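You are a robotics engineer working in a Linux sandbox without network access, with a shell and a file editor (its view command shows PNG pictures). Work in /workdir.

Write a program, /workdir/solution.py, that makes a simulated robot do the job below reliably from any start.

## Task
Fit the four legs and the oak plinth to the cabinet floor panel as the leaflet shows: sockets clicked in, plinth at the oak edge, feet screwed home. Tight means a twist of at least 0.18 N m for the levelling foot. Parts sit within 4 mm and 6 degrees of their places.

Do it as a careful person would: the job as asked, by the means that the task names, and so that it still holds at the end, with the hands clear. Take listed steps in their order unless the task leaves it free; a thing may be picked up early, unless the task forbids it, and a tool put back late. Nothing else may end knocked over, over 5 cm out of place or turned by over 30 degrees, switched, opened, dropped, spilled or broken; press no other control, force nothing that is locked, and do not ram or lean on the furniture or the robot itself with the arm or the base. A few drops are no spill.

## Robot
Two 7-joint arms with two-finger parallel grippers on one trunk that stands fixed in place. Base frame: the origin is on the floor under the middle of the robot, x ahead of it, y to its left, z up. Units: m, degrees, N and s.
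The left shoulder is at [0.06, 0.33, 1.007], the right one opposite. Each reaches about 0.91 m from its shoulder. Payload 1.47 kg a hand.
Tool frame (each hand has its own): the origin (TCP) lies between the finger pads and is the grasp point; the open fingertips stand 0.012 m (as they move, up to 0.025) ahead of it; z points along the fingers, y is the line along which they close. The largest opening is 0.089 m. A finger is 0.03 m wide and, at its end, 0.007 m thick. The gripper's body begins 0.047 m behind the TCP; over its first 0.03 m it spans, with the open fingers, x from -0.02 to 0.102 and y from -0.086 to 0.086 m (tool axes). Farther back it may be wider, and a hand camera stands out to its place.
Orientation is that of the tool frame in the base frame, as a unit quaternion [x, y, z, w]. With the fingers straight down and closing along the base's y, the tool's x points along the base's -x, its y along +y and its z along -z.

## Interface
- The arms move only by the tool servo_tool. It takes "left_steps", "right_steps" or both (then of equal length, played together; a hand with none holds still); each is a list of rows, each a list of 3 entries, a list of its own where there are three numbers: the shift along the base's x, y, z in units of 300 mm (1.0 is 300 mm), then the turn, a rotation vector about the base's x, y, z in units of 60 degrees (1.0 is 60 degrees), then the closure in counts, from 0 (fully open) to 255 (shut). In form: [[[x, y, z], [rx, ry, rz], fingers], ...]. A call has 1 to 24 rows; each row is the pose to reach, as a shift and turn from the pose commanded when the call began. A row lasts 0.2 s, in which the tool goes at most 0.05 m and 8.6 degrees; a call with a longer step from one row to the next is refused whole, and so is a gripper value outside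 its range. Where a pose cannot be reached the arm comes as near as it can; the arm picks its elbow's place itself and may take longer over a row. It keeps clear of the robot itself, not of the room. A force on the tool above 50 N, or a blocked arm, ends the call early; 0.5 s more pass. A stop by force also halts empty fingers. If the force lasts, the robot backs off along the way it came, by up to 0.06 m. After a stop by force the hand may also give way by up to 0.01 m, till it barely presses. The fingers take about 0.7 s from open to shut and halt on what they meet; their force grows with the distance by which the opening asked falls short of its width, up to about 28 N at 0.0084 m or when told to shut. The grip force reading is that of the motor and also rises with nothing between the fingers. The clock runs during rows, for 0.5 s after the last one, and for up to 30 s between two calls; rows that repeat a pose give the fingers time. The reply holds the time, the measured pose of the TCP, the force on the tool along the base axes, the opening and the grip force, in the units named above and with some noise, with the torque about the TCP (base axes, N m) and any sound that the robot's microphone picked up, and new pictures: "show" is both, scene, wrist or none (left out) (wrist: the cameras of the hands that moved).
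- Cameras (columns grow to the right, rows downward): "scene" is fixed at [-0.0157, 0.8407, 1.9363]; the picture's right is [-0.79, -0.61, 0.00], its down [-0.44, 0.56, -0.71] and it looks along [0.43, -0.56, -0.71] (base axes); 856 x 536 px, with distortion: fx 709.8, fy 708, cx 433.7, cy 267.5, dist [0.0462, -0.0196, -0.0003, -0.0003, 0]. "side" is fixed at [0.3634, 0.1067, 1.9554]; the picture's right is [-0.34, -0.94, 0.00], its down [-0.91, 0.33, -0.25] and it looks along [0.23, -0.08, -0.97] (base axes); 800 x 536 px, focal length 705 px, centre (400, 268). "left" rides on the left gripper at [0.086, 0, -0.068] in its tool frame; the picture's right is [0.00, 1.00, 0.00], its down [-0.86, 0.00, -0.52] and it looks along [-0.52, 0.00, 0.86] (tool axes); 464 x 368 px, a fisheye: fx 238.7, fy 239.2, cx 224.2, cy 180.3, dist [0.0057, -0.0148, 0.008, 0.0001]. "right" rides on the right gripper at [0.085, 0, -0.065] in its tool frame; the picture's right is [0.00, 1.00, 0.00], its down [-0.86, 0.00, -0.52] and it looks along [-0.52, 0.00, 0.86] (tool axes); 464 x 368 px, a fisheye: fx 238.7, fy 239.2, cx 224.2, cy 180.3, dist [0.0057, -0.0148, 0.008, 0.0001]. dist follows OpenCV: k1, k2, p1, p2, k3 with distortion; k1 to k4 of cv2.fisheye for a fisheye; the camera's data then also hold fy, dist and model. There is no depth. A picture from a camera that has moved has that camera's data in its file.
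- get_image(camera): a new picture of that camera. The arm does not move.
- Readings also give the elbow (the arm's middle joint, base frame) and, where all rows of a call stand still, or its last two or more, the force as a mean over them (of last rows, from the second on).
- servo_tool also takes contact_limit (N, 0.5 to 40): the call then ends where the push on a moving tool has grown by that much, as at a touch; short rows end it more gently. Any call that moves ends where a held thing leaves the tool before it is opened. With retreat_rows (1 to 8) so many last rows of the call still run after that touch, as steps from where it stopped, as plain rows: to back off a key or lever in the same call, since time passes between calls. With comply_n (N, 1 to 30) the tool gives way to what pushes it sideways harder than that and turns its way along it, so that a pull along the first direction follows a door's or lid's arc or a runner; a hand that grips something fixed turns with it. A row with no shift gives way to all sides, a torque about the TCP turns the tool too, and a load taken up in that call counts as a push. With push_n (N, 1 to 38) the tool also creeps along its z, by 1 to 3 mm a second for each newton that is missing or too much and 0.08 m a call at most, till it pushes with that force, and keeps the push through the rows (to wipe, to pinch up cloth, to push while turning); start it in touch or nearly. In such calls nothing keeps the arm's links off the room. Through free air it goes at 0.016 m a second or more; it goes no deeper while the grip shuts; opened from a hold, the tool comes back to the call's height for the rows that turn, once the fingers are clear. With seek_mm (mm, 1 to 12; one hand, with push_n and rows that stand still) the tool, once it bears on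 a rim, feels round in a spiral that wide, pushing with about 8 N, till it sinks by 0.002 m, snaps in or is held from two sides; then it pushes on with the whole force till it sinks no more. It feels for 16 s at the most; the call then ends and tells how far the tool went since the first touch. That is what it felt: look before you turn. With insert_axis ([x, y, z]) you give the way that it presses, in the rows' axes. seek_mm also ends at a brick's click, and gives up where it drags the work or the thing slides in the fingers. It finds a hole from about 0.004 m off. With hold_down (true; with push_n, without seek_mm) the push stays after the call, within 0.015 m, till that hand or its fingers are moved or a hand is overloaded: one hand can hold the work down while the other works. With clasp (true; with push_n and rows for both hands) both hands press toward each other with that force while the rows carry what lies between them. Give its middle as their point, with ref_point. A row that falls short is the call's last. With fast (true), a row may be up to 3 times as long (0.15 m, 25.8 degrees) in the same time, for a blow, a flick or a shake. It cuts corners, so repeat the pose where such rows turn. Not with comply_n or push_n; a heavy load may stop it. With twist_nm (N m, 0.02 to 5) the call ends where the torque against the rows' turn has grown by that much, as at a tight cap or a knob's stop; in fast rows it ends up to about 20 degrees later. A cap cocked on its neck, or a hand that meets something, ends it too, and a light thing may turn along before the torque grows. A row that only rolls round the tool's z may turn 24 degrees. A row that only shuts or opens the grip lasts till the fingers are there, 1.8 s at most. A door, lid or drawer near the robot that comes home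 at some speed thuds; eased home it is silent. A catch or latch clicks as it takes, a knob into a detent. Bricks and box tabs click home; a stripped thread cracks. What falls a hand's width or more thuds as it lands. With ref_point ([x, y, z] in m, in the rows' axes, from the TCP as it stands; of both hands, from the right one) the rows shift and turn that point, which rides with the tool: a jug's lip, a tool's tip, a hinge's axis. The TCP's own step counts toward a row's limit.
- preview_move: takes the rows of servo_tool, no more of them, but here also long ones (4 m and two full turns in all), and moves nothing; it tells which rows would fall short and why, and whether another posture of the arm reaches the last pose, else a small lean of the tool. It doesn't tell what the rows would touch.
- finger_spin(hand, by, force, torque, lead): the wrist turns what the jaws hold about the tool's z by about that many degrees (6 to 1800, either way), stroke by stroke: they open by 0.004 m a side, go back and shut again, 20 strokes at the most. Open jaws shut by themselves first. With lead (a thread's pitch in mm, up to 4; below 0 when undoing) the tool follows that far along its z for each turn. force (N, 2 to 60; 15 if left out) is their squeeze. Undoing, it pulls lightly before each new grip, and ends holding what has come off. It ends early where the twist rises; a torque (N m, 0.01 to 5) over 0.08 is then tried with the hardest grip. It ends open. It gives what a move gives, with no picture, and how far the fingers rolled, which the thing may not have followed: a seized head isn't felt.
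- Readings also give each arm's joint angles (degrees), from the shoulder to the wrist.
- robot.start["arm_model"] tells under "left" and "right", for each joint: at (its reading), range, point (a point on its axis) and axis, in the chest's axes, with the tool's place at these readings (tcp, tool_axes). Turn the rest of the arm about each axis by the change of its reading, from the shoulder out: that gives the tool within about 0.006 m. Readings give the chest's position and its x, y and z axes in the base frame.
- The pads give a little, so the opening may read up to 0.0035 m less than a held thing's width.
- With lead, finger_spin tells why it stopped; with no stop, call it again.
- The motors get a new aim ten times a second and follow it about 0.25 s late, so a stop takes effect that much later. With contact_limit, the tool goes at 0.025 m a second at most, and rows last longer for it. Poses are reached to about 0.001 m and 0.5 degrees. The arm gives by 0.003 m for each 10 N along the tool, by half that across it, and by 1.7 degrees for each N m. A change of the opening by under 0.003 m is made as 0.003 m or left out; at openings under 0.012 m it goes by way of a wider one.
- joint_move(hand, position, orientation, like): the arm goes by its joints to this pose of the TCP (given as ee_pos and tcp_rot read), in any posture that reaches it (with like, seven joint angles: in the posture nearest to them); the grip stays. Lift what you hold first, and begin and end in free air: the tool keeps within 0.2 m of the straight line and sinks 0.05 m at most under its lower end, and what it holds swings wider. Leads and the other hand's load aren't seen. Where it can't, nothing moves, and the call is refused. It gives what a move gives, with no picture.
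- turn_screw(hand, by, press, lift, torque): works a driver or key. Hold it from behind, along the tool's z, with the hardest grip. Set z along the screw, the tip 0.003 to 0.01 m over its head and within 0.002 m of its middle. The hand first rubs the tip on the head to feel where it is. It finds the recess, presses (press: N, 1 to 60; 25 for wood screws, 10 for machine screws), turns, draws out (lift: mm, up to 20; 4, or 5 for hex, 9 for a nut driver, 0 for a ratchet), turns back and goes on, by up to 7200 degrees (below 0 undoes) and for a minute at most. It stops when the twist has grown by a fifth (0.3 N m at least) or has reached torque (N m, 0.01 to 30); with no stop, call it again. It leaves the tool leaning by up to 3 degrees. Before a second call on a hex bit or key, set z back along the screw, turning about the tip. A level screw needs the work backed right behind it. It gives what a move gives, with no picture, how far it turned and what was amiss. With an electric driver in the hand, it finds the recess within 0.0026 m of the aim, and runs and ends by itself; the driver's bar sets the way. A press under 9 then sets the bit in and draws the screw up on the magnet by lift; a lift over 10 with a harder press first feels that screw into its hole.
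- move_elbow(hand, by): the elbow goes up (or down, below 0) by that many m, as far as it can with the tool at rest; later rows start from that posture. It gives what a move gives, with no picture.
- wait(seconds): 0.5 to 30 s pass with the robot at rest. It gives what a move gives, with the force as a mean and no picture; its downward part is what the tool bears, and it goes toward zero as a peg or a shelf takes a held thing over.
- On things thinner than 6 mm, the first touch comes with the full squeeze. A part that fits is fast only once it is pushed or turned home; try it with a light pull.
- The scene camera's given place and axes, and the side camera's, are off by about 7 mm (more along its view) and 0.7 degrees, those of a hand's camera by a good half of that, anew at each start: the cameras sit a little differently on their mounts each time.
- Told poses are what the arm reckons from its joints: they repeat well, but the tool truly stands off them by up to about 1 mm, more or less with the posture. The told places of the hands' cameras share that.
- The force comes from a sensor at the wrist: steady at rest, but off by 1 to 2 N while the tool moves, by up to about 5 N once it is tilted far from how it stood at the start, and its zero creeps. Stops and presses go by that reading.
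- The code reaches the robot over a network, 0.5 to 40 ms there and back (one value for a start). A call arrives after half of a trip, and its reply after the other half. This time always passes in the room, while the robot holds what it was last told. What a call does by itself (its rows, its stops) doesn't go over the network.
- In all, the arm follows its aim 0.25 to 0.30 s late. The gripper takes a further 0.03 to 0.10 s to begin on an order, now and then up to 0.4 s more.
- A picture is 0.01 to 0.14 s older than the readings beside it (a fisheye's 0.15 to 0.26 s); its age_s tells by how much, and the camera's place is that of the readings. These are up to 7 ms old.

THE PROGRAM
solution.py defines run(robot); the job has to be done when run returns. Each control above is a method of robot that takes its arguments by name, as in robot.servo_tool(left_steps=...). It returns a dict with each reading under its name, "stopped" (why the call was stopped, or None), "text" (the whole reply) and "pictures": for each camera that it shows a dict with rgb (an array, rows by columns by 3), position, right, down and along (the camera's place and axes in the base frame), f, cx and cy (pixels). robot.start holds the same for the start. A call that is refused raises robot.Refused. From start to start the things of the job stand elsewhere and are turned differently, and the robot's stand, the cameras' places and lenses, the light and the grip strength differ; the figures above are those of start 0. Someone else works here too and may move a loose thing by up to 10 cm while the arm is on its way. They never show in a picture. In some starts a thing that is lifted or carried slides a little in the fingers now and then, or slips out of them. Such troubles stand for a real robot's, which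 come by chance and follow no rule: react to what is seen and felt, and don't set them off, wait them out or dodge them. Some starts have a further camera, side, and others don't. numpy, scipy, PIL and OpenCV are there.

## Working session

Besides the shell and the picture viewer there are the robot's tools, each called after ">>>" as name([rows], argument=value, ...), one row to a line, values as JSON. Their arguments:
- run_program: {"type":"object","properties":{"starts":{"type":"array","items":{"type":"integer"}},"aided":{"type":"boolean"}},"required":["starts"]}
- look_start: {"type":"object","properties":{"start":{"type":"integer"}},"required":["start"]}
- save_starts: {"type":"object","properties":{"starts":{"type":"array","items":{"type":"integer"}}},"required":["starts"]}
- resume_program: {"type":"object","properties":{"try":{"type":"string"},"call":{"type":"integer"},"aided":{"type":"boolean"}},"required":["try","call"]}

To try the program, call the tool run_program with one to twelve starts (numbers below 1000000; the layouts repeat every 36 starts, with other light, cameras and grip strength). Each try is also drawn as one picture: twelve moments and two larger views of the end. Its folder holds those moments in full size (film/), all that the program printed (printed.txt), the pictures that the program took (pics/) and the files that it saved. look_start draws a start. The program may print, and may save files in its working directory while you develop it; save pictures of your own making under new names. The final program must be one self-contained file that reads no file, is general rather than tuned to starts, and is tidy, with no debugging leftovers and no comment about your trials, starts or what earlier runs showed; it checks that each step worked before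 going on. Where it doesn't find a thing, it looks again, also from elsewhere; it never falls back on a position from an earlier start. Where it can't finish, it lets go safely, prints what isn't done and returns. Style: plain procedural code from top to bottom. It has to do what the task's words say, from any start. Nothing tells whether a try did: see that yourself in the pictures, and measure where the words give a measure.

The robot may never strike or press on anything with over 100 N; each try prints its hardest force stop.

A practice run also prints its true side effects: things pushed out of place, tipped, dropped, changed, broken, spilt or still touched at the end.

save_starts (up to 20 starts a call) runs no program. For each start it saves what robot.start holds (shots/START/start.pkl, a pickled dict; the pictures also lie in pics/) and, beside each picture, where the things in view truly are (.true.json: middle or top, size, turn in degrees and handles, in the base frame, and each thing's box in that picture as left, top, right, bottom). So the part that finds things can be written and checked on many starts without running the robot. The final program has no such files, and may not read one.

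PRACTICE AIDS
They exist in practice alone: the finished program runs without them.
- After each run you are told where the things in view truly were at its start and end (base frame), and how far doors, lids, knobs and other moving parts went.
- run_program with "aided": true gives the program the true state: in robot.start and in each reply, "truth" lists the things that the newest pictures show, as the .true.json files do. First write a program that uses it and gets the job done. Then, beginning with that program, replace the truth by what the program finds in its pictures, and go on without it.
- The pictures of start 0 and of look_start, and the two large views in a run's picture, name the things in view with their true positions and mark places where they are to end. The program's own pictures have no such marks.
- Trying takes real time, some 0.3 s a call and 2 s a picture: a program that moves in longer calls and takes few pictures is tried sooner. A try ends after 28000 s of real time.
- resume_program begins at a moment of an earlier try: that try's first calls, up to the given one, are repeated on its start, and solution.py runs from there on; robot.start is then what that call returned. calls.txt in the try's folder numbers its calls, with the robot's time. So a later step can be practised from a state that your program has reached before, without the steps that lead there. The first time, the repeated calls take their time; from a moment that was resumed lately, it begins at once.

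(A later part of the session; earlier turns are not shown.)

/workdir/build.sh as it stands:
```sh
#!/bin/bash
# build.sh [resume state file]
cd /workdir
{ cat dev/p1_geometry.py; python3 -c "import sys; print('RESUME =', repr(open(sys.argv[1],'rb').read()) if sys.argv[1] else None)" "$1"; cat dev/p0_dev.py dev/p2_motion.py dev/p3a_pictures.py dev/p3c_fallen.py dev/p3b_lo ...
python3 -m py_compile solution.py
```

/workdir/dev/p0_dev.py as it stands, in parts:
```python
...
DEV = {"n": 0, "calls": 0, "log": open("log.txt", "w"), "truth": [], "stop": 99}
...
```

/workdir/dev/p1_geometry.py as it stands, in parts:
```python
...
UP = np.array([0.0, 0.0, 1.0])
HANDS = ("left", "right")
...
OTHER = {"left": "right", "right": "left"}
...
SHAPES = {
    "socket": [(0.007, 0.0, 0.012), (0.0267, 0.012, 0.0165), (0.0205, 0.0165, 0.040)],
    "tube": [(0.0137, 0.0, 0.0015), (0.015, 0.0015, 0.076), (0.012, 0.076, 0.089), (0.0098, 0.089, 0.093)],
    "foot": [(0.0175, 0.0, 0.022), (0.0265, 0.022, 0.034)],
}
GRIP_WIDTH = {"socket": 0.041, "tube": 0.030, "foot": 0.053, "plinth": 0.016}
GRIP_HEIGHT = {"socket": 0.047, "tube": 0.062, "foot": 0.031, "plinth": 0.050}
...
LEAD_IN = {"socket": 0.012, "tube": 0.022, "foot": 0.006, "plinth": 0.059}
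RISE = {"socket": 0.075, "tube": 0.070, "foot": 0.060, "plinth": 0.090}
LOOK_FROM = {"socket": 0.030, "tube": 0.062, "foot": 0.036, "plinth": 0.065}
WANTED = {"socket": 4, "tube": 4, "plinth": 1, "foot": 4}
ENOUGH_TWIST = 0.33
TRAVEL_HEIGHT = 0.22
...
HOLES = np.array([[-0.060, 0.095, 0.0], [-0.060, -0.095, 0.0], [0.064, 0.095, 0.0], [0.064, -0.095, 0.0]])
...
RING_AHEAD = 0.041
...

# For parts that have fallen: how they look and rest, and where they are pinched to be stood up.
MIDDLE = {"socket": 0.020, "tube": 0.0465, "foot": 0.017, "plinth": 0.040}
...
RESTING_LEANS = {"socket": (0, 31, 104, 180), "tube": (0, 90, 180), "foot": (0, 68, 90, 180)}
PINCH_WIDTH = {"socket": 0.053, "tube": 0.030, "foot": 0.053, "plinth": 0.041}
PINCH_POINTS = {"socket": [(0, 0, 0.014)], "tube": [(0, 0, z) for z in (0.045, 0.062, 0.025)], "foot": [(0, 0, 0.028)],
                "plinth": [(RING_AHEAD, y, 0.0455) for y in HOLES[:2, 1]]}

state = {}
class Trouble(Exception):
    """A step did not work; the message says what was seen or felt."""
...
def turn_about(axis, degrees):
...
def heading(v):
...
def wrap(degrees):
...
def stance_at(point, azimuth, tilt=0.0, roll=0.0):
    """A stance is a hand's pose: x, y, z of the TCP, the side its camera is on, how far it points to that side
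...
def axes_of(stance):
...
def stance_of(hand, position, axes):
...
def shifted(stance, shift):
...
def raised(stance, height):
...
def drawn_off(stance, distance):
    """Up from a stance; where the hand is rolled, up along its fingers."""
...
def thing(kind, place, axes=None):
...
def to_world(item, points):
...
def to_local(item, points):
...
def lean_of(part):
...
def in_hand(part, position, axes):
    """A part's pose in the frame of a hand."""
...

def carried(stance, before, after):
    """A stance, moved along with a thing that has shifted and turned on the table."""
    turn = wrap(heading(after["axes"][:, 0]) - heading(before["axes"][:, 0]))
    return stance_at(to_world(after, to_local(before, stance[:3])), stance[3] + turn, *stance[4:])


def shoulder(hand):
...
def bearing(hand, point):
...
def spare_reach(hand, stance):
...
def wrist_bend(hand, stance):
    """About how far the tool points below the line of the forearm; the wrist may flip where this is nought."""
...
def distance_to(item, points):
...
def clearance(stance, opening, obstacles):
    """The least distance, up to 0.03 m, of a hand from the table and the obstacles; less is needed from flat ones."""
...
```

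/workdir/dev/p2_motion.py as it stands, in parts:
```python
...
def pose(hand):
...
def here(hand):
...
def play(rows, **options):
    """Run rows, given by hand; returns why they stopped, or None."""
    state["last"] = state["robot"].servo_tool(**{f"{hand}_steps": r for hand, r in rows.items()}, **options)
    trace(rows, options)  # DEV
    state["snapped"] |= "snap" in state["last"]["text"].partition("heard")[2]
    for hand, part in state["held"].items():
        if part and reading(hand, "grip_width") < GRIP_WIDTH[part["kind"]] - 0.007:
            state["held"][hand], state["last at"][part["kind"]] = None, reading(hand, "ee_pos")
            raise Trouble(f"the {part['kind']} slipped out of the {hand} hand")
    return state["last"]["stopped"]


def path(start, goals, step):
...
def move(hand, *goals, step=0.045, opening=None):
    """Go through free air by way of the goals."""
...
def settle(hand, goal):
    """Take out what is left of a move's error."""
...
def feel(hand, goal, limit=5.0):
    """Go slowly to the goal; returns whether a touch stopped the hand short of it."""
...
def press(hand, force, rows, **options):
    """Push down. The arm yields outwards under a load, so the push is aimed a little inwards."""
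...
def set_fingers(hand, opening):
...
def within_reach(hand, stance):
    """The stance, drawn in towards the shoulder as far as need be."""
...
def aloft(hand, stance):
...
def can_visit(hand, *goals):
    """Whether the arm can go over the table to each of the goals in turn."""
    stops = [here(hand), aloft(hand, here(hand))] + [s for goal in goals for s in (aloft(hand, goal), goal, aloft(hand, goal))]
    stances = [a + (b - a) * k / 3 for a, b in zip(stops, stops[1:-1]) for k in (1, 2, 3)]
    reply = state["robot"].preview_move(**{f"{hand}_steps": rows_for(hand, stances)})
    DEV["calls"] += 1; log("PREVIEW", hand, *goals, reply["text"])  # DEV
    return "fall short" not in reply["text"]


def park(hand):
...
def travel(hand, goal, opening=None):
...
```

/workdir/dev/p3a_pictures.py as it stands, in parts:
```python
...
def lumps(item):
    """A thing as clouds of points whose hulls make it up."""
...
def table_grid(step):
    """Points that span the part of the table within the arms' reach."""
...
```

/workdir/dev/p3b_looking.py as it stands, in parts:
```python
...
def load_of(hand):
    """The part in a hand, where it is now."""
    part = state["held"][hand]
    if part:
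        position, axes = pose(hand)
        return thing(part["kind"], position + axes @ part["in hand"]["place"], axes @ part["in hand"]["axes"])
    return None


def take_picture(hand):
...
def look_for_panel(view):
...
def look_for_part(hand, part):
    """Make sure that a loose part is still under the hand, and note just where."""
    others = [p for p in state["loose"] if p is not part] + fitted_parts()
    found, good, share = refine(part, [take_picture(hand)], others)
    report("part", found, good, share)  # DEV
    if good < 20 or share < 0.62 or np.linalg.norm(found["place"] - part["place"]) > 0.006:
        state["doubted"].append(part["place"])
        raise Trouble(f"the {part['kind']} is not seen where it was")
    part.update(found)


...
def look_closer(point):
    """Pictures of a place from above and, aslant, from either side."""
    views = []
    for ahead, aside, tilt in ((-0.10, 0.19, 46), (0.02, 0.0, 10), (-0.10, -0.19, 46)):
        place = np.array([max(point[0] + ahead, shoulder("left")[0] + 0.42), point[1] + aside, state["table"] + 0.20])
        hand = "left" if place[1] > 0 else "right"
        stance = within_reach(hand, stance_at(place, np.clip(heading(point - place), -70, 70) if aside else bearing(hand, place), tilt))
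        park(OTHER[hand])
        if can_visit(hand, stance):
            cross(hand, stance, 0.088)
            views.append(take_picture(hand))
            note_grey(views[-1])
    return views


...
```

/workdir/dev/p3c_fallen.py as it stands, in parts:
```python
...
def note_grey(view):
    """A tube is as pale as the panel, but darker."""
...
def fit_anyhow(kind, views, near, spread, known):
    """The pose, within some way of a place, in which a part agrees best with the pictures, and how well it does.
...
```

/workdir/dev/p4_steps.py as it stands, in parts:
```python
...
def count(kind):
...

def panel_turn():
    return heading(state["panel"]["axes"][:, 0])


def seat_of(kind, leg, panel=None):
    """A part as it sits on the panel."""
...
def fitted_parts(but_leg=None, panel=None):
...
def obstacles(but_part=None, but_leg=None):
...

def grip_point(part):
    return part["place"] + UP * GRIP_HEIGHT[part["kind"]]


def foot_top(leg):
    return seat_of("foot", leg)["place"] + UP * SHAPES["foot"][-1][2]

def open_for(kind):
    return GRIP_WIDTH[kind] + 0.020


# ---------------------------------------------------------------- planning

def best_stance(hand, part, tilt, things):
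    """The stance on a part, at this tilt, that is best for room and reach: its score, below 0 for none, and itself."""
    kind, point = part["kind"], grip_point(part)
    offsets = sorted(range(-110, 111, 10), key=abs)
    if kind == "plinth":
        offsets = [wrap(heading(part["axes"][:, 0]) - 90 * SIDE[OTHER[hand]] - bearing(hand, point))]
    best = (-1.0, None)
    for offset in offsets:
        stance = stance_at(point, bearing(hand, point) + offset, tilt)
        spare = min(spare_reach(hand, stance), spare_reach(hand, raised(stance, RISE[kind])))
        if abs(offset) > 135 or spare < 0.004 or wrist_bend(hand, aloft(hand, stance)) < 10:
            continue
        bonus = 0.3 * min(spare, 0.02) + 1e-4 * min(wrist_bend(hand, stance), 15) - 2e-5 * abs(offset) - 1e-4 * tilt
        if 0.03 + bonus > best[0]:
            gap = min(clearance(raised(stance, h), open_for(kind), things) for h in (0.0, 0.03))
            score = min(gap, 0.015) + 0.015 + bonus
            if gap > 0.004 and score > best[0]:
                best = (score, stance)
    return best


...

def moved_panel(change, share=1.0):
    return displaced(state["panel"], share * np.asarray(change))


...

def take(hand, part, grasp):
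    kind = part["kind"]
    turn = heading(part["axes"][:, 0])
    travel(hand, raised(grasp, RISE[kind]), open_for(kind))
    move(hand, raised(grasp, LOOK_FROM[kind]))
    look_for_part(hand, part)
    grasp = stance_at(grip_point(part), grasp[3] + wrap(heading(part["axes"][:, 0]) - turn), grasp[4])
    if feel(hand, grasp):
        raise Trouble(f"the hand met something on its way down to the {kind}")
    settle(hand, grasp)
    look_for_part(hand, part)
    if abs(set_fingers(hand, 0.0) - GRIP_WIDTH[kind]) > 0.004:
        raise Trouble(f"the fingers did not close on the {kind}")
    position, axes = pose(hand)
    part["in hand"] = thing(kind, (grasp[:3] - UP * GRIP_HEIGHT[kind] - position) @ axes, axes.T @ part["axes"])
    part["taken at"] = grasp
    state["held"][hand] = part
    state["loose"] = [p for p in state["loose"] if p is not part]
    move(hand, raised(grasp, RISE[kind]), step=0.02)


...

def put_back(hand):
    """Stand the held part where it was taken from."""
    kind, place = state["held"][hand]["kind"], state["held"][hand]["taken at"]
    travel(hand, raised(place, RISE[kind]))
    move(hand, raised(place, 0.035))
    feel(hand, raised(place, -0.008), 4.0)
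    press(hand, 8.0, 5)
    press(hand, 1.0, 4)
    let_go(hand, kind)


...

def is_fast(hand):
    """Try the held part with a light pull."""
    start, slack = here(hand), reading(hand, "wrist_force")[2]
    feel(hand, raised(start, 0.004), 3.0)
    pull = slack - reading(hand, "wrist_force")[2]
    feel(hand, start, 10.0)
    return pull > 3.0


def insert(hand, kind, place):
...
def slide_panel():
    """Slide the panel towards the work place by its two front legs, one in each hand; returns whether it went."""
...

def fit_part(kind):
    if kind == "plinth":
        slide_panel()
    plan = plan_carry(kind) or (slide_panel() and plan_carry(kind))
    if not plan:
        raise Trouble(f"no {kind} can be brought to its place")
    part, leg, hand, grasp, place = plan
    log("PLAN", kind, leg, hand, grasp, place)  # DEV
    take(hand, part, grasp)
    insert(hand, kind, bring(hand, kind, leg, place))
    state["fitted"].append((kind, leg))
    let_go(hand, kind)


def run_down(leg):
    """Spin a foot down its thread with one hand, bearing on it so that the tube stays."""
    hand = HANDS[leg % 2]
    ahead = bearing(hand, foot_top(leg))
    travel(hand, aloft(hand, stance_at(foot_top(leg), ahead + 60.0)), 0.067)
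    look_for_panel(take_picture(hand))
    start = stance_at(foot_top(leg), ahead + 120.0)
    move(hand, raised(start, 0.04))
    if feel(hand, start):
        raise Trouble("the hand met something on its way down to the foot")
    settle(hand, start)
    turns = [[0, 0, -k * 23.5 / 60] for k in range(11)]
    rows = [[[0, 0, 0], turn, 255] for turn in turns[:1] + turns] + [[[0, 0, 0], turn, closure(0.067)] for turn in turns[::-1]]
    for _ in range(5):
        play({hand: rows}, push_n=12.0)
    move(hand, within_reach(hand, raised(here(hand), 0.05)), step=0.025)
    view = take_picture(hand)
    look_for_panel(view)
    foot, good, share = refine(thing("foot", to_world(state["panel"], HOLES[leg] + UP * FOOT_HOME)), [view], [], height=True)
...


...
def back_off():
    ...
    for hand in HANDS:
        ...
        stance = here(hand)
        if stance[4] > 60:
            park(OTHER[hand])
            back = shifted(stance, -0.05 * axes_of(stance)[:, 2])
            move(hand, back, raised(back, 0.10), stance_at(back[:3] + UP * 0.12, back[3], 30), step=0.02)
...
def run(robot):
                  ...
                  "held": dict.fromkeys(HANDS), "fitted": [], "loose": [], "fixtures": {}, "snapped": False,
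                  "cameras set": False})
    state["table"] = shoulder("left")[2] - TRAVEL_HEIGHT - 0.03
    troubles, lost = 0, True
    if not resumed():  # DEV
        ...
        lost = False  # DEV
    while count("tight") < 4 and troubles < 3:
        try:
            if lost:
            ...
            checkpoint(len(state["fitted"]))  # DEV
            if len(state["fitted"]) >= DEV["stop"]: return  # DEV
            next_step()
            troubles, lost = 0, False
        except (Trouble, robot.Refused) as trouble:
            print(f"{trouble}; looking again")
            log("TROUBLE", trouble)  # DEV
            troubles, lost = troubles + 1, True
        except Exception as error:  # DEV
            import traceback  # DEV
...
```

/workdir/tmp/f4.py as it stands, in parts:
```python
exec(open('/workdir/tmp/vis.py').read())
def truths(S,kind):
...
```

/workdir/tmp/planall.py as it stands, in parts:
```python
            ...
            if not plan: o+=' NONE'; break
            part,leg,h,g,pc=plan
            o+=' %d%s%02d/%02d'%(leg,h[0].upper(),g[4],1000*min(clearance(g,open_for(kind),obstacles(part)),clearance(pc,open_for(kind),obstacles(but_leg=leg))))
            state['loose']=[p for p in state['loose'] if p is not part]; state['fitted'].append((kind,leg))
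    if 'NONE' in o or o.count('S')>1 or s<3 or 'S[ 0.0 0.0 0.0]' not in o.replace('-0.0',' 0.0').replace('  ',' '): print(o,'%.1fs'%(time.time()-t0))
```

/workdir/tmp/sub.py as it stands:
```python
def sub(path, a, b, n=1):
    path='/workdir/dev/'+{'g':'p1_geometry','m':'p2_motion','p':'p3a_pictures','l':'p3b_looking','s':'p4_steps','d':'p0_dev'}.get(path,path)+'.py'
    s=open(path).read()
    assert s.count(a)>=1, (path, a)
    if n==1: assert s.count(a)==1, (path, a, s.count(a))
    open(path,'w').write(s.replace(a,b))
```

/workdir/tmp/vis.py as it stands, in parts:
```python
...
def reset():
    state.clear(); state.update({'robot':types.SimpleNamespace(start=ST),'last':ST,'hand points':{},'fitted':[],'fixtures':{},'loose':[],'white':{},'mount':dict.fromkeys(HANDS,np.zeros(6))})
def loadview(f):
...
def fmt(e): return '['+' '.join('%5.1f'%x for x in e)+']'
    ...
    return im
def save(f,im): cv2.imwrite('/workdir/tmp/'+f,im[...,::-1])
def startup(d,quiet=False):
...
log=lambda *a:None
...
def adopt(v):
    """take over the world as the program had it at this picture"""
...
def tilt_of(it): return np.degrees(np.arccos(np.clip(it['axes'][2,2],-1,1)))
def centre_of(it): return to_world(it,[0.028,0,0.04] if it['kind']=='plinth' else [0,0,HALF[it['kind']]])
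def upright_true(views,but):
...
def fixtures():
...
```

```bash
cd /workdir && cp -r dev dev_bak_024 && cat > tmp/e30.py <<'EOF'
import sys; sys.path.insert(0,'/workdir/tmp')
from sub import sub
sub('g','''PINCH_WIDTH = {"socket": 0.053, "tube": 0.030, "foot": 0.053, "plinth": 0.041}
PINCH_POINTS = {"socket": [(0, 0, 0.014)], "tube": [(0, 0, z) for z in (0.045, 0.062, 0.025)], "foot": [(0, 0, 0.028)],
                "plinth": [(RING_AHEAD, y, 0.0455) for y in HOLES[:2, 1]]}
''','''PINCHES = {"socket": [(UP * 0.014, 0.053), (UP * 0.032, 0.041)], "tube": [(UP * z, 0.030) for z in (0.045, 0.062, 0.025)],
           "foot": [(UP * 0.028, 0.053), (UP * 0.008, 0.035)], "plinth": [([RING_AHEAD, y, 0.0455], 0.041) for y in HOLES[:2, 1]]}
TILTS = range(-40, 71, 5)
''')
sub('g','''# For parts that have fallen: how they look and rest, and where they are pinched to be stood up.''','''# For parts that have fallen: how they look and rest, and where and how wide they are pinched to be stood up.''')
sub('g','''def carried(stance, before, after):''','''def out_of_hand(part, position, axes):
    return thing(part["kind"], position + axes @ part["place"], axes @ part["axes"])


def carried(stance, before, after):''')
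sub('l','''    part = state["held"][hand]
    if part:
        position, axes = pose(hand)
        return thing(part["kind"], position + axes @ part["in hand"]["place"], axes @ part["in hand"]["axes"])
    return None
''','''    return state["held"][hand] and out_of_hand(state["held"][hand], *pose(hand))
''')
sub('m','''< GRIP_WIDTH[part["kind"]] - 0.007:''','''< part["width"] - 0.007:''')
sub('m','''    stops = [here(hand), aloft(hand, here(hand))]''','''    park(OTHER[hand])
    stops = [here(hand), aloft(hand, here(hand))]''')
sub('l','''        park(OTHER[hand])
        if can_visit(hand, stance):''','''        if can_visit(hand, stance):''')

sub('s','''def panel_turn():''','''def free_legs(kind):
    return [leg for leg in range(WANTED[kind]) if (kind, leg) not in state["fitted"]]


def panel_turn():''')
sub('s','''def grip_point(part):
    return part["place"] + UP * GRIP_HEIGHT[part["kind"]]


''','''def room_round(part, things):
    points = np.vstack(lumps(part))[::3]
    return min([distance_to(item, points).min() for item in things] + [1.0])


''')
sub('s','''def open_for(kind):
    return GRIP_WIDTH[kind] + 0.020


''','')
s=open('/workdir/dev/p4_steps.py').read()
a=s.index('def best_stance'); b=s.index('def moved_panel')
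s=s[:a]+'''def best_of(hand, stances, kind, width, things):
    """The stance that is best for room and reach, after its score; that is below 0 where none will do."""
    best = (-1.0, None)
    for stance in stances:
        swing = abs(wrap(stance[3] - bearing(hand, stance[:3])))
        spare = min(spare_reach(hand, s) for s in (stance, raised(stance, RISE[kind]), drawn_off(stance, RISE[kind])))
        bonus = 0.3 * min(spare, 0.02) + 1e-4 * min(wrist_bend(hand, stance), 15) - 2e-5 * swing - 1e-4 * abs(stance[4])
        if swing <= 135 and spare >= 0.004 and 0.03 + bonus > best[0] and wrist_bend(hand, aloft(hand, stance)) >= 10:
            gap = min(clearance(drawn_off(stance, h), width + PLAY, things) for h in (0.0, 0.03, RISE[kind]))
            score = min(gap, 0.015) + 0.015 + bonus
            if gap > 0.004 and score > best[0]:
                best = (score, stance)
    return best


def all_round(hand, point, tilt, step=10):
    return [stance_at(point, bearing(hand, point) + swing, tilt) for swing in sorted(range(-110, 111, step), key=abs)]


def holds_for(kind):
    """The ways to hold a part, as stances in its own frame."""
    points = product([0], (0, -0.025, 0.025), (0.050, 0.062, 0.074)) if kind == "plinth" else [UP * GRIP_HEIGHT[kind]]
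    sides = (-90, 90) if kind == "plinth" else (0,)
    return [stance_at(point, side, tilt) for point, side, tilt in product(points, sides, (0, 15, 25, 32, 39, 46))]


def best_stance(hand, part, hold, things):
    """The stance for a hold on a part, after its score; a round part may be held from any side."""
    kind, point = part["kind"], to_world(part, hold[:3])
    stances = all_round(hand, point, hold[4]) if kind in SHAPES else [stance_of(hand, point, part["axes"] @ axes_of(hold))]
    score, stance = best_of(hand, stances, kind, GRIP_WIDTH[kind], things)
    return score - 0.2 * np.linalg.norm(hold[:3] - UP * GRIP_HEIGHT[kind]), stance


def plan_carry(kind):
    """The hand, the part to take next, the stances at both ends and its leg; None where no part can be brought."""
    parts = [p for p in state["loose"] if p["kind"] == kind and (kind == "plinth" or lean_of(p) == 0)]
    legs = free_legs(kind)
    plans = {(i, j): (0.0, None) for i in range(len(parts)) for j in range(len(legs))}
    pairs = [(i, j) for i, j in plans if room_round(seat_of(kind, legs[j]), [p for p in state["loose"] if p is not parts[i]]) > 0.005]
    for hand, hold in product(HANDS, holds_for(kind)) if pairs else ():
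        grasps = [best_stance(hand, part, hold, obstacles(but_part=part)) for part in parts]
        places = [best_stance(hand, seat_of(kind, leg), hold, obstacles(but_leg=leg)) for leg in legs]
        for i, j in pairs:
            score, stances = min(grasps[i][0], places[j][0]), (grasps[i][1], places[j][1])
            if score > plans[i, j][0] and ("stray" not in parts[i] or can_visit(hand, *stances)):
                plans[i, j] = (score, (hand, parts[i], *stances, legs[j]))
    pairings = [[plans[pair] for pair in enumerate(order)] for order in permutations(range(len(legs)), len(parts))]
    pairing = max(pairings, key=lambda chosen: sum(score + (score > 0) for score, _ in chosen))
    return max(pairing, key=lambda plan: plan[0], default=(0.0, None))[1]


def pinches(hand, part):
    """Ways to pinch a fallen part along the line about which it has tipped, the surest first.

    Each is a stance, the width, and the hand's tilt once the part is upright or, from upside down, on its side."""
    kind, lean, ways = part["kind"], lean_of(part), []
    sides = range(0, 180, 20) if lean > 160 else [heading(part["axes"][:, 2])]
    for (point, width), side, way, tilt in product(PINCHES[kind], sides, (1, -1), TILTS):
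        righted = tilt + way * (lean if lean < 110 else 95)
        stance = stance_at(to_world(part, point), side + 90 - 90 * way, tilt)
        for short in (0.0, 0.004, 0.008, 0.012, 0.016) if TILTS[0] <= righted <= TILTS[-1] else ():
            grasp = stance_of(hand, stance[:3] - short * axes_of(stance)[:, 2], axes_of(stance))
            if clearance(grasp, width + 0.010, obstacles()) > 0.004:
                ways.append((short + 2e-4 * abs(tilt + righted - 30), grasp, width, righted))
                break
    return [way[1:] for way in sorted(ways, key=lambda way: way[0])]


def settings(hand, part, grasp, tilt):
    """The stances at this tilt in which a pinched part stands on the table with room round it."""
    load, things = in_hand(part, grasp[:3], axes_of(grasp)), obstacles(but_part=part)
    height = state["table"] - np.vstack(lumps(out_of_hand(load, 0 * UP, axes_of(stance_at(UP, 0, tilt)))))[:, 2].min()
    spots = table_grid(0.03).reshape(-1, 3) + UP * height
    spots = spots[np.min([distance_to(item, spots * [1, 1, 0] + UP * state["table"]) for item in things], axis=0) > 0.04]
    for spot in sorted(spots, key=lambda spot: np.linalg.norm(spot - grasp[:3]))[:60]:
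        for stance in all_round(hand, spot, tilt, 22):
            placed = out_of_hand(load, spot, axes_of(stance))
            on_table = state["table top"].find_simplex(np.vstack(lumps(placed))[::7, :2]).min() >= 0
            if on_table and room_round(placed, things) > 0.015:
                yield stance


def plan_righting(kind):
    """The hand, a fallen part, the stances in which it is pinched and set down, and the width; None where there is no way."""
    for part in [p for p in state["loose"] if p["kind"] == kind and lean_of(p) > 0]:
        things = obstacles(but_part=part)
        for hand in sorted(HANDS, key=lambda h: np.linalg.norm(shoulder(h) - part["place"])):
            workable = (way for way in pinches(hand, part) if best_of(hand, way[:1], kind, way[1], things)[0] > 0)
            for grasp, width, tilt in islice(workable, 12):
                score, place = best_of(hand, settings(hand, part, grasp, tilt), kind, width, things)
                if score > 0 and can_visit(hand, grasp, place):
                    return hand, part, grasp, place, width
    return None


'''+s[b:]
a=s.index('def take('); b=s.index('def is_fast')
s=s[:a]+'''def take(hand, part, grasp, width):
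    kind, before = part["kind"], dict(part)
    travel(hand, drawn_off(grasp, RISE[kind]), width + PLAY)
    move(hand, drawn_off(grasp, LOOK_FROM[kind]))
    look_for_part(hand, part)
    grasp = carried(grasp, before, part)
    if feel(hand, grasp):
        raise Trouble(f"the hand met something on its way down to the {kind}")
    settle(hand, grasp)
    look_for_part(hand, part)
    if abs(set_fingers(hand, 0.0) - width) > 0.004:
        raise Trouble(f"the fingers did not close on the {kind}")
    state["held"][hand] = dict(in_hand(part, *pose(hand)), width=width, grasp=grasp)
    state["loose"] = [p for p in state["loose"] if p is not part]
    move(hand, raised(grasp, RISE[kind]), step=0.02)


def let_go(hand):
    part, state["held"][hand] = state["held"][hand], None
    set_fingers(hand, part["width"] + PLAY)
    move(hand, within_reach(hand, drawn_off(here(hand), RISE[part["kind"]])), step=0.025)


def set_down(hand, place):
    travel(hand, raised(place, RISE[state["held"][hand]["kind"]]))
    move(hand, raised(place, 0.035))
    feel(hand, raised(place, -0.008), 4.0)
    press(hand, 8.0, 5)
    press(hand, 1.0, 4)
    let_go(hand)


def bring(hand, kind, place):
    """Carry the held part over its seat, as the panel is seen now; returns the stance in which it would sit."""
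    behind, before = -0.003 * place[4] * turn_about(UP, place[3])[:, 0], state["panel"]
    travel(hand, aloft(hand, shifted(place, behind)))
    look_for_panel(take_picture(hand))
    place = carried(place, before, state["panel"])
    over = raised(place, LEAD_IN[kind] + 0.020)
    move(hand, aloft(hand, place), raised(place, RISE[kind]), over, step=0.03)
    settle(hand, over)
    return place


'''+s[b:]
a=s.index('def fit_part'); b=s.index('def run_down')
s=s[:a]+'''def fit_part(kind):
    """Bring one more part of this kind to its seat or, where none can be brought, stand up one that has fallen."""
    if not any(part["kind"] == kind for part in state["loose"]):
        raise Trouble(f"no loose {kind} is to be seen")
    if kind == "plinth":
        slide_panel()
    plan = plan_carry(kind)
    righting = None if plan else plan_righting(kind)
    if righting:
        hand, part, grasp, place, width = righting
        log("PLAN righting", kind, hand, grasp, place, width)  # DEV
        take(hand, part, grasp, width)
        return set_down(hand, place)
    plan = plan or (slide_panel() and plan_carry(kind))
    if not plan:
        raise Trouble(f"no {kind} can be brought to its place")
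    hand, part, grasp, place, leg = plan
    log("PLAN", kind, leg, hand, grasp, place)  # DEV
    take(hand, part, grasp, GRIP_WIDTH[kind])
    insert(hand, kind, bring(hand, kind, place))
    state["fitted"].append((kind, leg))
    let_go(hand)


'''+s[b:]
s=s.replace('open_for(kind)','GRIP_WIDTH[kind] + PLAY')
open('/workdir/dev/p4_steps.py','w').write(s)
sub('g','ENOUGH_TWIST = 0.33','PLAY = 0.020  # the fingers open this much wider than what they take\nENOUGH_TWIST = 0.33')
sub('l','''    others = [p for p in state["loose"] if p is not part] + fitted_parts()
    found, good''','''    if "stray" in part:
        return
    others = [p for p in state["loose"] if p is not part] + fitted_parts()
    found, good''')
sub('s','''        if stance[4] > 60:
            park(OTHER[hand])''','''        if abs(stance[5]) > 5:
            move(hand, within_reach(hand, drawn_off(stance, 0.05)), step=0.02)
        if stance[4] > 80:
            park(OTHER[hand])''')
sub('s','''            put_back(hand)''','''            set_down(hand, state["held"][hand]["grasp"])''')
sub('s','''                  "cameras set": False})''','''                  "cameras set": False, "last at": {}, "doubted": []})''')
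sub('s','''    troubles, lost = 0, True''','''    setbacks, lost = 0, True''')
sub('s','''    while count("tight") < 4 and troubles < 3:
        try:''','''    while count("tight") < 4 and setbacks < 6:
        done = len(state["fitted"])
        try:''')
sub('s','''            troubles, lost = 0, False
''','''            lost = len(state["fitted"]) == done
''')
sub('s','''            troubles, lost = troubles + 1, True
''','''            lost = True
''')
sub('s','''            return  # DEV
    try:''','''            return  # DEV
        setbacks = setbacks + 1 if lost else 0
    try:''')
EOF
python3 tmp/e30.py && ./build.sh && echo ok
python3 - <<'EOF'
import re
s=open('/workdir/tmp/vis.py').read()
s=s.replace("'mount':dict.fromkeys(HANDS,np.zeros(6))})","'mount':dict.fromkeys(HANDS,np.zeros(6)),'last at':{},'doubted':[]})")
s+="\ncan_visit=lambda *a:True\n"
open('/workdir/tmp/vis.py','w').write(s)
s=open('/workdir/tmp/planall.py').read()
s=s.replace("part,leg,h,g,pc=plan","h,part,g,pc,leg=plan").replace("open_for(kind)","GRIP_WIDTH[kind]+PLAY")
s=s.replace("if 'NONE' in o or o.count('S')>1 or s<3 or 'S[ 0.0 0.0 0.0]' not in o.replace('-0.0',' 0.0').replace('  ',' '): print","print")
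s=s.replace("            state['loose']=[p","            if kind=='plinth': o+='(%.0f %.0f %.0f|%.0f %.0f)'%(*(1000*to_local(part,g[:3])),g[3],pc[3])\n            state['loose']=[p")
open('/workdir/tmp/planall.py','w').write(s)
EOF
cd tmp && (OMP_NUM_THREADS=1 python3 planall.py $(seq 0 17) > pa0.txt 2>&1 & OMP_NUM_THREADS=1 python3 planall.py $(seq 18 35) > pa1.txt 2>&1; wait); cat pa0.txt pa1.txt
```

```text
ok
 0  0L00/21 1L25/22 2L25/23 3R32/12 1R00/30 0L00/18 3R15/30 2L25/30 S[ 0.0  0.0  0.0] 0R00/15(0 0 50|-0 -90) 0R00/26 1R00/26 3R15/24 2R32/18 9.0s
 1  0L00/19 1L15/22 2L15/27 3R32/17 0L00/18 2L15/30 1L15/28 3R15/30 S[ 0.0  0.0 -0.0] 0R00/15(0 0 50|-0 -90) 0R00/26 1R00/26 3R00/30 2R25/20 9.9s
 2  0L00/21 1L15/20 2L25/22 3L39/22 3R00/22 0L00/15 1L15/30 2R25/30 S[ 0.0  0.0 -0.0] 0R00/15(0 0 50|-0 -90) 0R00/26 1R00/26 3R00/30 2R25/20 9.6s
 3  0L00/21 1L15/22 2L15/27 3L46/16 0L00/22 1R15/30 3R15/30 2L15/30 S[ 0.0  0.0 -0.0] 0R00/15(0 0 50|-0 -90) 0R00/26 1R00/26 3R00/30 2R32/18 9.9s
 4  0L00/15 1L15/22 2L25/23 3R39/16 0L00/20 3R15/30 1L15/30 2R25/30 S[ 0.0  0.0 -0.0] 0R00/15(0 0 50|-0 -90) 0R00/26 1R00/26 3R00/30 2R25/20 9.6s
 5  0L00/21 1L15/20 2L15/22 3L46/22 0L00/22 3R15/21 1L15/15 2R25/30 S[ 0.0  0.0  0.0] 0R00/15(0 0 50|-0 -90) 0R00/26 1R00/26 3R00/30 2R39/18 9.2s
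 6  0L00/21 2L15/22 1L25/23 3R46/15 0L00/30 1R15/29 2L15/16 3R25/30 S[ 0.0  0.0  0.0] 0R00/15(0 0 50|-0 -90) 0R00/26 1R00/26 3R00/30 2R25/20 10.4s
 7  0L00/20 2L15/19 1L32/18 3R32/22 0L00/25 2L15/30 1R15/20 3R25/30 S[ 0.0  0.0  0.0] 0R00/15(0 0 50|-0 -90) 0R00/26 1R00/26 3R00/30 2R25/20 9.2s
 8  0L00/21 2L25/19 1L25/23 3R32/05 0L00/15 1R15/30 3R25/30 2L25/30 S[ 0.0  0.0 -0.0] 0R00/15(0 0 50|-0 -90) 0R00/26 1R00/26 3R00/30 2R25/20 9.0s
 9  0L00/21 2L15/22 1L25/23 3R32/11 1R00/15 0L00/30 3R15/30 2L15/30 S[ 0.0  0.0 -0.0] 0R00/15(0 0 50|-0 -90) 0R00/26 1R00/26 3R00/30 2R25/20 10.0s
10  0L00/21 2L15/19 1L25/23 3R32/07 0L00/30 1R15/30 2L15/19 3R25/30 S[ 0.0  0.0 -0.0] 0R00/15(0 0 50|-0 -90) 0R00/26 1R00/26 3R00/30 2R25/20 11.4s
11  0L00/18 1L15/22 2L32/22 3R32/18 0L00/22 1L15/30 3R15/15 2R32/30 S[ 0.0  0.0  0.0] 0R00/15(0 0 50|-0 -90) 0R00/26 1R00/26 3R00/30 2R32/18 10.5s
12  0L00/21 1L15/22 2L15/14 3L39/22 0L00/30 3R15/30 1L15/15 2R25/30 S[ 0.0  0.0  0.0] 0R00/15(0 0 50|-0 -90) 0R00/26 1R00/26 3R00/30 2R39/18 10.4s
13  0L00/21 1L25/22 2L25/23 3R32/08 0L00/20 1R15/19 3R15/29 2R25/30 S[ 0.0  0.0 -0.0] 0R00/15(0 0 50|-0 -90) 0R00/26 1R00/26 3R00/30 2R25/20 10.3s
14  0L00/21 1L15/23 2L15/22 3L39/22 1R00/30 0L00/20 3R15/30 2L15/30 S[ 0.0  0.0  0.0] 0R00/15(0 0 50|-0 -90) 0R00/26 1R00/26 3R00/30 2R25/20 10.3s
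15  0L00/21 1L25/22 2L25/15 3R32/06 0L00/30 3R15/22 1L25/30 2R25/30 S[ 0.0  0.0  0.0] 0R00/15(0 0 50|-0 -90) 0R00/26 1R00/26 3R00/30 2R32/18 10.1s
16  0L00/21 1L25/22 2L25/23 3R32/07 1R00/21 0L00/26 3R15/17 2R25/30 S[ 0.0  0.0 -0.0] 0R00/15(0 0 50|-0 -90) 0R00/26 1R00/26 3R00/30 2R25/20 9.7s
17  0L00/21 1L15/22 2L15/27 3R32/15 0L00/16 3R15/29 1L15/30 2L15/30 S[ 0.0  0.0 -0.0] 0R00/15(0 0 50|-0 -90) 0R00/26 1R00/26 3R00/30 2R46/18 8.9s
18  0L15/21 1L32/19 2L32/22 S[ 0.0 -25.5  0.0] 3L32/13 3R00/22 0L00/30 1L00/16 2L00/30 S[ 0.0  0.0  0.0] 0R00/15(0 0 50|-0 -90) 0R00/26 1R00/26 3R00/30 2R39/18 10.9s
19  0L00/21 2L15/22 1L25/23 3L46/16 0L00/30 2L15/17 1R15/16 3R15/30 S[ 0.0  0.0 -0.0] 0R00/15(0 0 50|-0 -90) 0R00/26 1R00/26 3R00/30 2R46/18 10.8s
20  0L00/21 1L15/27 2L15/22 3L32/22 0L00/19 2L15/30 1R15/17 3R15/30 S[ 0.0  0.0  0.0] 0R00/15(0 0 50|-0 -90) 0R00/26 1R00/26 3R00/30 2R39/18 9.5s
21  0L00/19 1L25/22 2L25/23 3R32/22 1R00/30 0L00/30 3R15/30 2L25/30 S[ 0.0  0.0  0.0] 0R00/15(0 0 50|-0 -90) 0R00/26 1R00/26 3R00/30 2R25/20 8.2s
22  0L00/21 1L25/22 2L15/20 3L46/22 0L00/30 1R00/16 3R15/19 2R25/30 S[ 0.0  0.0  0.0] 0R00/15(0 0 50|-0 -90) 0R00/26 1R00/26 3R00/30 2R32/18 10.6s
23  0L00/18 1L15/27 2L15/22 3L39/22 0L00/15 3R15/28 1L15/30 2L15/30 S[ 0.0  0.0 -0.0] 0R00/15(0 0 50|-0 -90) 0R00/26 1R00/26 3R00/30 2R25/20 9.7s
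24  0L00/21 1L15/21 2L15/22 3L46/22 0L00/17 3R15/18 2L15/17 1R15/30 S[ 0.0  0.0 -0.0] 0R00/15(0 0 50|-0 -90) 0R00/26 1R00/26 3R00/30 2R25/20 9.9s
25  0L00/21 2L15/22 1L25/23 3R32/12 0L00/15 1R15/30 2L15/30 3R32/24 S[ 0.0  0.0 -0.0] 0R00/15(0 0 50|-0 -90) 0R00/26 1R00/26 3R00/30 2R32/18 9.2s
26  0L00/21 1L15/22 2L25/23 3L46/15 0L00/30 3R15/30 1L15/30 2R32/30 S[ 0.0  0.0  0.0] 0R00/15(0 0 50|-0 -90) 0R00/26 1R00/26 3R00/30 2R32/18 8.8s
27  0L00/21 2L15/19 1L25/23 3R39/08 0L00/30 1R15/30 3R25/23 2L15/30 S[ 0.0  0.0 -0.0] 0R00/15(0 0 50|-0 -90) 0R00/26 1R00/26 3R00/30 2R46/18 9.7s
28  0L00/21 1L15/22 2L32/22 3R32/07 0L15/22 3R15/30 1L15/19 2L32/23 S[ 0.0  0.0 -0.0] 0R00/15(0 0 50|-0 -90) 0R00/26 1R00/26 3R00/30 2R39/18 9.8s
29  0L00/15 2L25/19 1L32/22 S[ 0.0 -44.9 -0.0] 3L25/09 0L00/26 3R15/15 1L15/30 2L15/30 S[ 0.0  0.0  0.0] 0R00/15(0 0 50|-0 -90) 0R00/26 1R00/26 3R00/30 2R32/18 11.3s
30  0L15/22 1L15/27 3R32/14 2L32/17 0L15/30 1R00/16 3R15/30 2R39/26 S[ 0.0  0.0  0.0] 0R00/15(0 0 50|-0 -90) 0R00/26 1R00/26 3R00/30 2R32/18 10.0s
31  0L00/21 2L15/25 1L25/22 3L46/22 0L00/30 3R15/18 1R25/18 2L15/30 S[ 0.0  0.0 -0.0] 0R00/15(0 0 50|-0 -90) 0R00/26 1R00/26 3R00/30 2R39/18 10.3s
32  0L00/21 2L15/19 1L25/23 3R32/19 0L00/30 1R15/16 3R15/18 2L15/30 S[ 0.0  0.0 -0.0] 0R00/15(0 0 50|-0 -90) 0R00/26 1R00/26 3R00/30 2R39/18 9.5s
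33  0L00/19 1L25/17 2L25/16 3R32/14 1R00/30 0L00/30 2L25/30 3R25/30 S[ 0.0  0.0 -0.0] 0R00/15(0 0 50|-0 -90) 0R00/26 1R00/26 3R00/30 2R25/20 9.3s
34  0L00/19 1L25/22 2L25/23 3R32/06 0L00/30 1R15/15 3R15/30 2R32/29 S[ 0.0  0.0 -0.0] 0R00/15(0 0 50|-0 -90) 0R00/26 1R00/26 3R00/30 2R25/20 9.7s
35  0L00/21 2L15/19 1L25/23 3R32/22 0L00/30 1R00/17 3R15/15 2R25/30 S[ 0.0  0.0 -0.0] 0R00/15(0 0 50|-0 -90) 0R00/26 1R00/26 3R00/30 2R32/18 10.3s
```

```bash
cd /workdir && python3 - <<'EOF'
import sys; sys.path.insert(0,'/workdir/tmp')
from sub import sub
sub('s','lean_of(p) == 0)]','lean_of(p) < 5)]')
sub('s','lean_of(p) > 0]','lean_of(p) > 5]')
sub('l','lean_of(part) == 0 else','lean_of(part) < 5 else')
EOF
cat tmp/f4.py; python3 -c "
import pickle
C=pickle.load(open('/workdir/tmp/cases.pkl','rb')); print(len(C)); print(C[0])"
```

```text
exec(open('/workdir/tmp/vis.py').read())
def truths(S,kind):
    out=[]
    for v in S:
        for t in v['truth']:
            if kind in t['name'] and not any(np.linalg.norm(np.array(t['centre'])-o['centre'])<0.005 for o in out): out.append(t)
    return out
for d in sys.argv[1:]:
    F=sorted(glob.glob(d+'/v_*survey.pkl'))[4:]
    for kind,fs in zip(('plinth','socket','tube','foot'),(F[0:4],F[4:8],F[8:12],F[12:16])):
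        if len(fs)<4: continue
        S=[loadview(f) for f in fs]; adopt(S[0]); fixtures(); T=truths(S,kind); t0=time.time()
        if kind=='plinth':
            it,sc=fit_anyhow(kind,S,np.array([0.68,-0.3,0.77]),0.25,upright_true(S,0))
            print(d[9:],kind,'%.2f'%sc,fmt(1000*(centre_of(it)-T[0]['centre'])),'%.0f/%d'%(tilt_of(it),T[0]['tilt']),'%.0fs'%(time.time()-t0),flush=True); continue
        known=[k for k in upright_true(S,0) if k['place'][2]<(0.748 if k['kind']=='socket' else 0.742)]
        # fallen things of the other kinds count as known
        for k2 in SHAPES:
            if k2!=kind: known+=[thing('foot',np.array(t['centre'])-UP*.017) for t in truths(S,k2) if k2!='tube' and not any(np.linalg.norm(centre_of(k)-t['centre'])<0.004 for k in known)]
        stray=[t for t in T if not any(np.linalg.norm(centre_of(k)-t['centre'])<0.004 for k in known) and t['centre'][2]>0.7]
        for v in S: note_grey(v)
        peaks=[]
        for h in (0.016,0.036):
            peaks+=[p for p in search(S,TONE[kind],state['table']+h,circle(0.008,0,count=8),circle(0.055,0,count=12),known,0.45)[:6] if all(np.linalg.norm((p-q)[:2])>0.03 for q in peaks)]
        out=[]; hit=set()
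        for p in peaks:
            it,sc=fit_anyhow(kind,S,p,0.03,known)
            m=[i for i,t in enumerate(stray) if np.linalg.norm(centre_of(it)-t['centre'])<0.02]; hit|=set(m)
            out.append('%.2f%s'%(sc,'T' if m else '@%.2f,%.2f'%tuple(p[:2])))
        print(d[9:],kind,' '.join(out),'MISSED',[(t['centre'],t['tilt']) for i,t in enumerate(stray) if i not in hit],'%.0fs'%(time.time()-t0),flush=True)
63
('plinth', [0.577, -0.302, 0.778], -46.0, 89, ['runs/023_start1/v_013_r_round.pkl', 'runs/023_start1/v_014_r_round.pkl', 'runs/023_start1/v_015_r_round.pkl'])
```

```bash
cd /workdir && cat > tmp/g0.py <<'EOF'
exec(open('/workdir/tmp/vis.py').read())
C=pickle.load(open('tmp/cases.pkl','rb')); k=int(sys.argv[1]); out={}
for n,(kind,c,yaw,tilt,pics) in enumerate(C):
    if n%2!=k: continue
    V=[loadview(f) for f in pics]; adopt(V[0]); fixtures(); c=np.array(c)
    known=upright_true(V,c)
    for v in V: note_grey(v)
    near=c+np.random.default_rng(n).normal(size=3)*[0.008,0.008,0]
    it,sc=fit_anyhow(kind,V,near,0.05 if kind=='plinth' else 0.03,known)
    out[n]=(it,sc,known)
    print(n,kind,'%.2f'%sc,fmt(1000*(centre_of(it)-c)),'%.0f/%d'%(tilt_of(it),tilt),flush=True)
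pickle.dump(out,open('tmp/fits%d.pkl'%k,'wb'))
EOF
(OMP_NUM_THREADS=1 python3 tmp/g0.py 0 > tmp/g0a.txt 2>&1 & OMP_NUM_THREADS=1 python3 tmp/g0.py 1 > tmp/g0b.txt 2>&1; wait); cat tmp/g0a.txt tmp/g0b.txt | sort -n | sed 's/  */ /g' | paste - - | column -t -s$'\t'
```

```text
bash: column: command not found
```

```bash
cd /workdir && cat tmp/g0a.txt tmp/g0b.txt | sort -n | sed 's/  */ /g' | paste - - 
```

```text
0 plinth 0.82 [ 0.5 1.5 1.1] 85/89	1 socket 0.90 [ -0.2 -0.3 -10.4] 180/0
2 tube 0.80 [ -1.2 -0.8 0.9] 86/80	3 tube 0.83 [ -0.6 -0.8 1.2] 89/90
4 plinth 0.79 [ -0.8 2.8 -0.3] 0/0	5 socket 0.81 [ -1.6 -1.5 -0.8] 103/104
6 socket 0.85 [ 0.8 -3.6 2.3] 0/30	7 foot 0.88 [ 0.2 0.3 0.7] 0/0
8 plinth 0.83 [ -0.2 2.0 -3.2] 52/53	9 socket 0.89 [ 0.1 0.5 -10.0] 180/0
10 tube 0.78 [ -0.1 0.1 -0.8] 91/90	11 plinth 0.85 [ 0.5 2.0 -1.5] 22/22
12 socket 0.87 [ -0.0 -2.3 -0.8] 33/30	13 socket 0.90 [ -1.0 -0.0 -9.6] 180/0
14 foot 0.80 [ -1.6 0.6 -2.0] 70/67	15 foot 0.81 [ -1.3 -0.5 3.2] 70/67
16 socket 0.88 [ 0.1 0.4 -1.6] 0/0	17 tube 0.79 [ -0.6 -0.4 1.1] 88/90
18 tube 0.72 [ 0.8 2.0 1.2] 0/0	19 foot 0.82 [ 0.4 0.6 20.0] 180/0
20 foot 0.86 [ -0.1 -0.1 1.3] 0/0	21 plinth 0.85 [ -2.4 -0.1 -3.1] 53/53
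22 socket 0.89 [ 0.8 0.7 -8.5] 180/0	23 tube 0.82 [ 0.7 -1.1 1.1] 0/0
24 tube 0.84 [ 0.5 -1.3 1.9] 89/90	25 tube 0.73 [ 5.9 5.1 -3.1] 0/0
26 plinth 0.80 [ -1.6 2.2 -0.6] 28/29	27 socket 0.80 [ 1.1 -1.1 -1.1] 107/104
28 tube 0.68 [ 0.7 1.7 0.9] 0/0	29 tube 0.85 [ 0.2 -0.1 0.5] 89/90
30 foot 0.80 [ -0.7 0.0 -1.2] 68/67	31 foot 0.73 [ 1.0 1.1 -0.8] 67/67
32 plinth 0.78 [ 1.7 0.9 2.2] 0/0	33 socket 0.87 [ 3.3 -0.5 -1.3] 178/30
34 socket 0.77 [ 0.4 0.0 -2.0] 103/104	35 tube 0.81 [ 1.1 -0.2 -0.1] 88/90
36 tube 0.87 [ 1.4 -1.6 0.1] 89/90	37 foot 0.87 [ 1.9 -1.2 1.4] 178/180
38 plinth 0.83 [ -1.1 -2.5 1.0] 94/89	39 socket 0.90 [ -0.2 0.0 -8.9] 180/0
40 socket 0.83 [ 3.0 7.3 -9.9] 102/0	41 tube 0.75 [-14.0 6.6 -32.7] 0/0
42 tube 0.85 [ -0.5 -0.7 -0.7] 90/90	43 foot 0.91 [ 0.6 0.8 -1.0] 179/180
44 plinth 0.82 [ 1.8 0.6 -2.1] 32/32	45 socket 0.78 [ 1.4 7.1 -17.5] 107/29
46 socket 0.86 [ -2.6 0.7 2.4] 178/30	47 tube 0.83 [ -1.8 -1.6 2.7] 90/90
48 tube 0.88 [ -0.9 0.6 2.7] 89/90	49 tube 0.64 [ -0.2 2.4 1.4] 0/0
50 foot 0.71 [ 1.7 1.0 1.0] 64/67	51 plinth 0.70 [ 0.4 0.1 -6.2] 69/61
52 socket 0.89 [ 0.7 1.5 -9.5] 180/0	53 tube 0.77 [ -0.4 0.1 2.1] 92/90
54 tube 0.83 [ 1.5 0.8 -0.1] 90/90	55 tube 0.85 [ -0.8 0.3 2.0] 89/90
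56 foot 0.91 [ 1.0 0.3 -0.2] 179/180	57 plinth 0.82 [ 2.9 0.6 2.3] 69/71
58 socket 0.89 [ 1.8 0.5 -9.2] 180/0	59 socket 0.84 [ 3.2 -2.5 -10.2] 103/0
60 tube 0.82 [ 0.1 0.9 1.8] 89/90	61 tube 0.85 [ -0.0 0.1 1.7] 89/90
62 foot 0.87 [ 0.0 0.9 4.4] 179/180	
```

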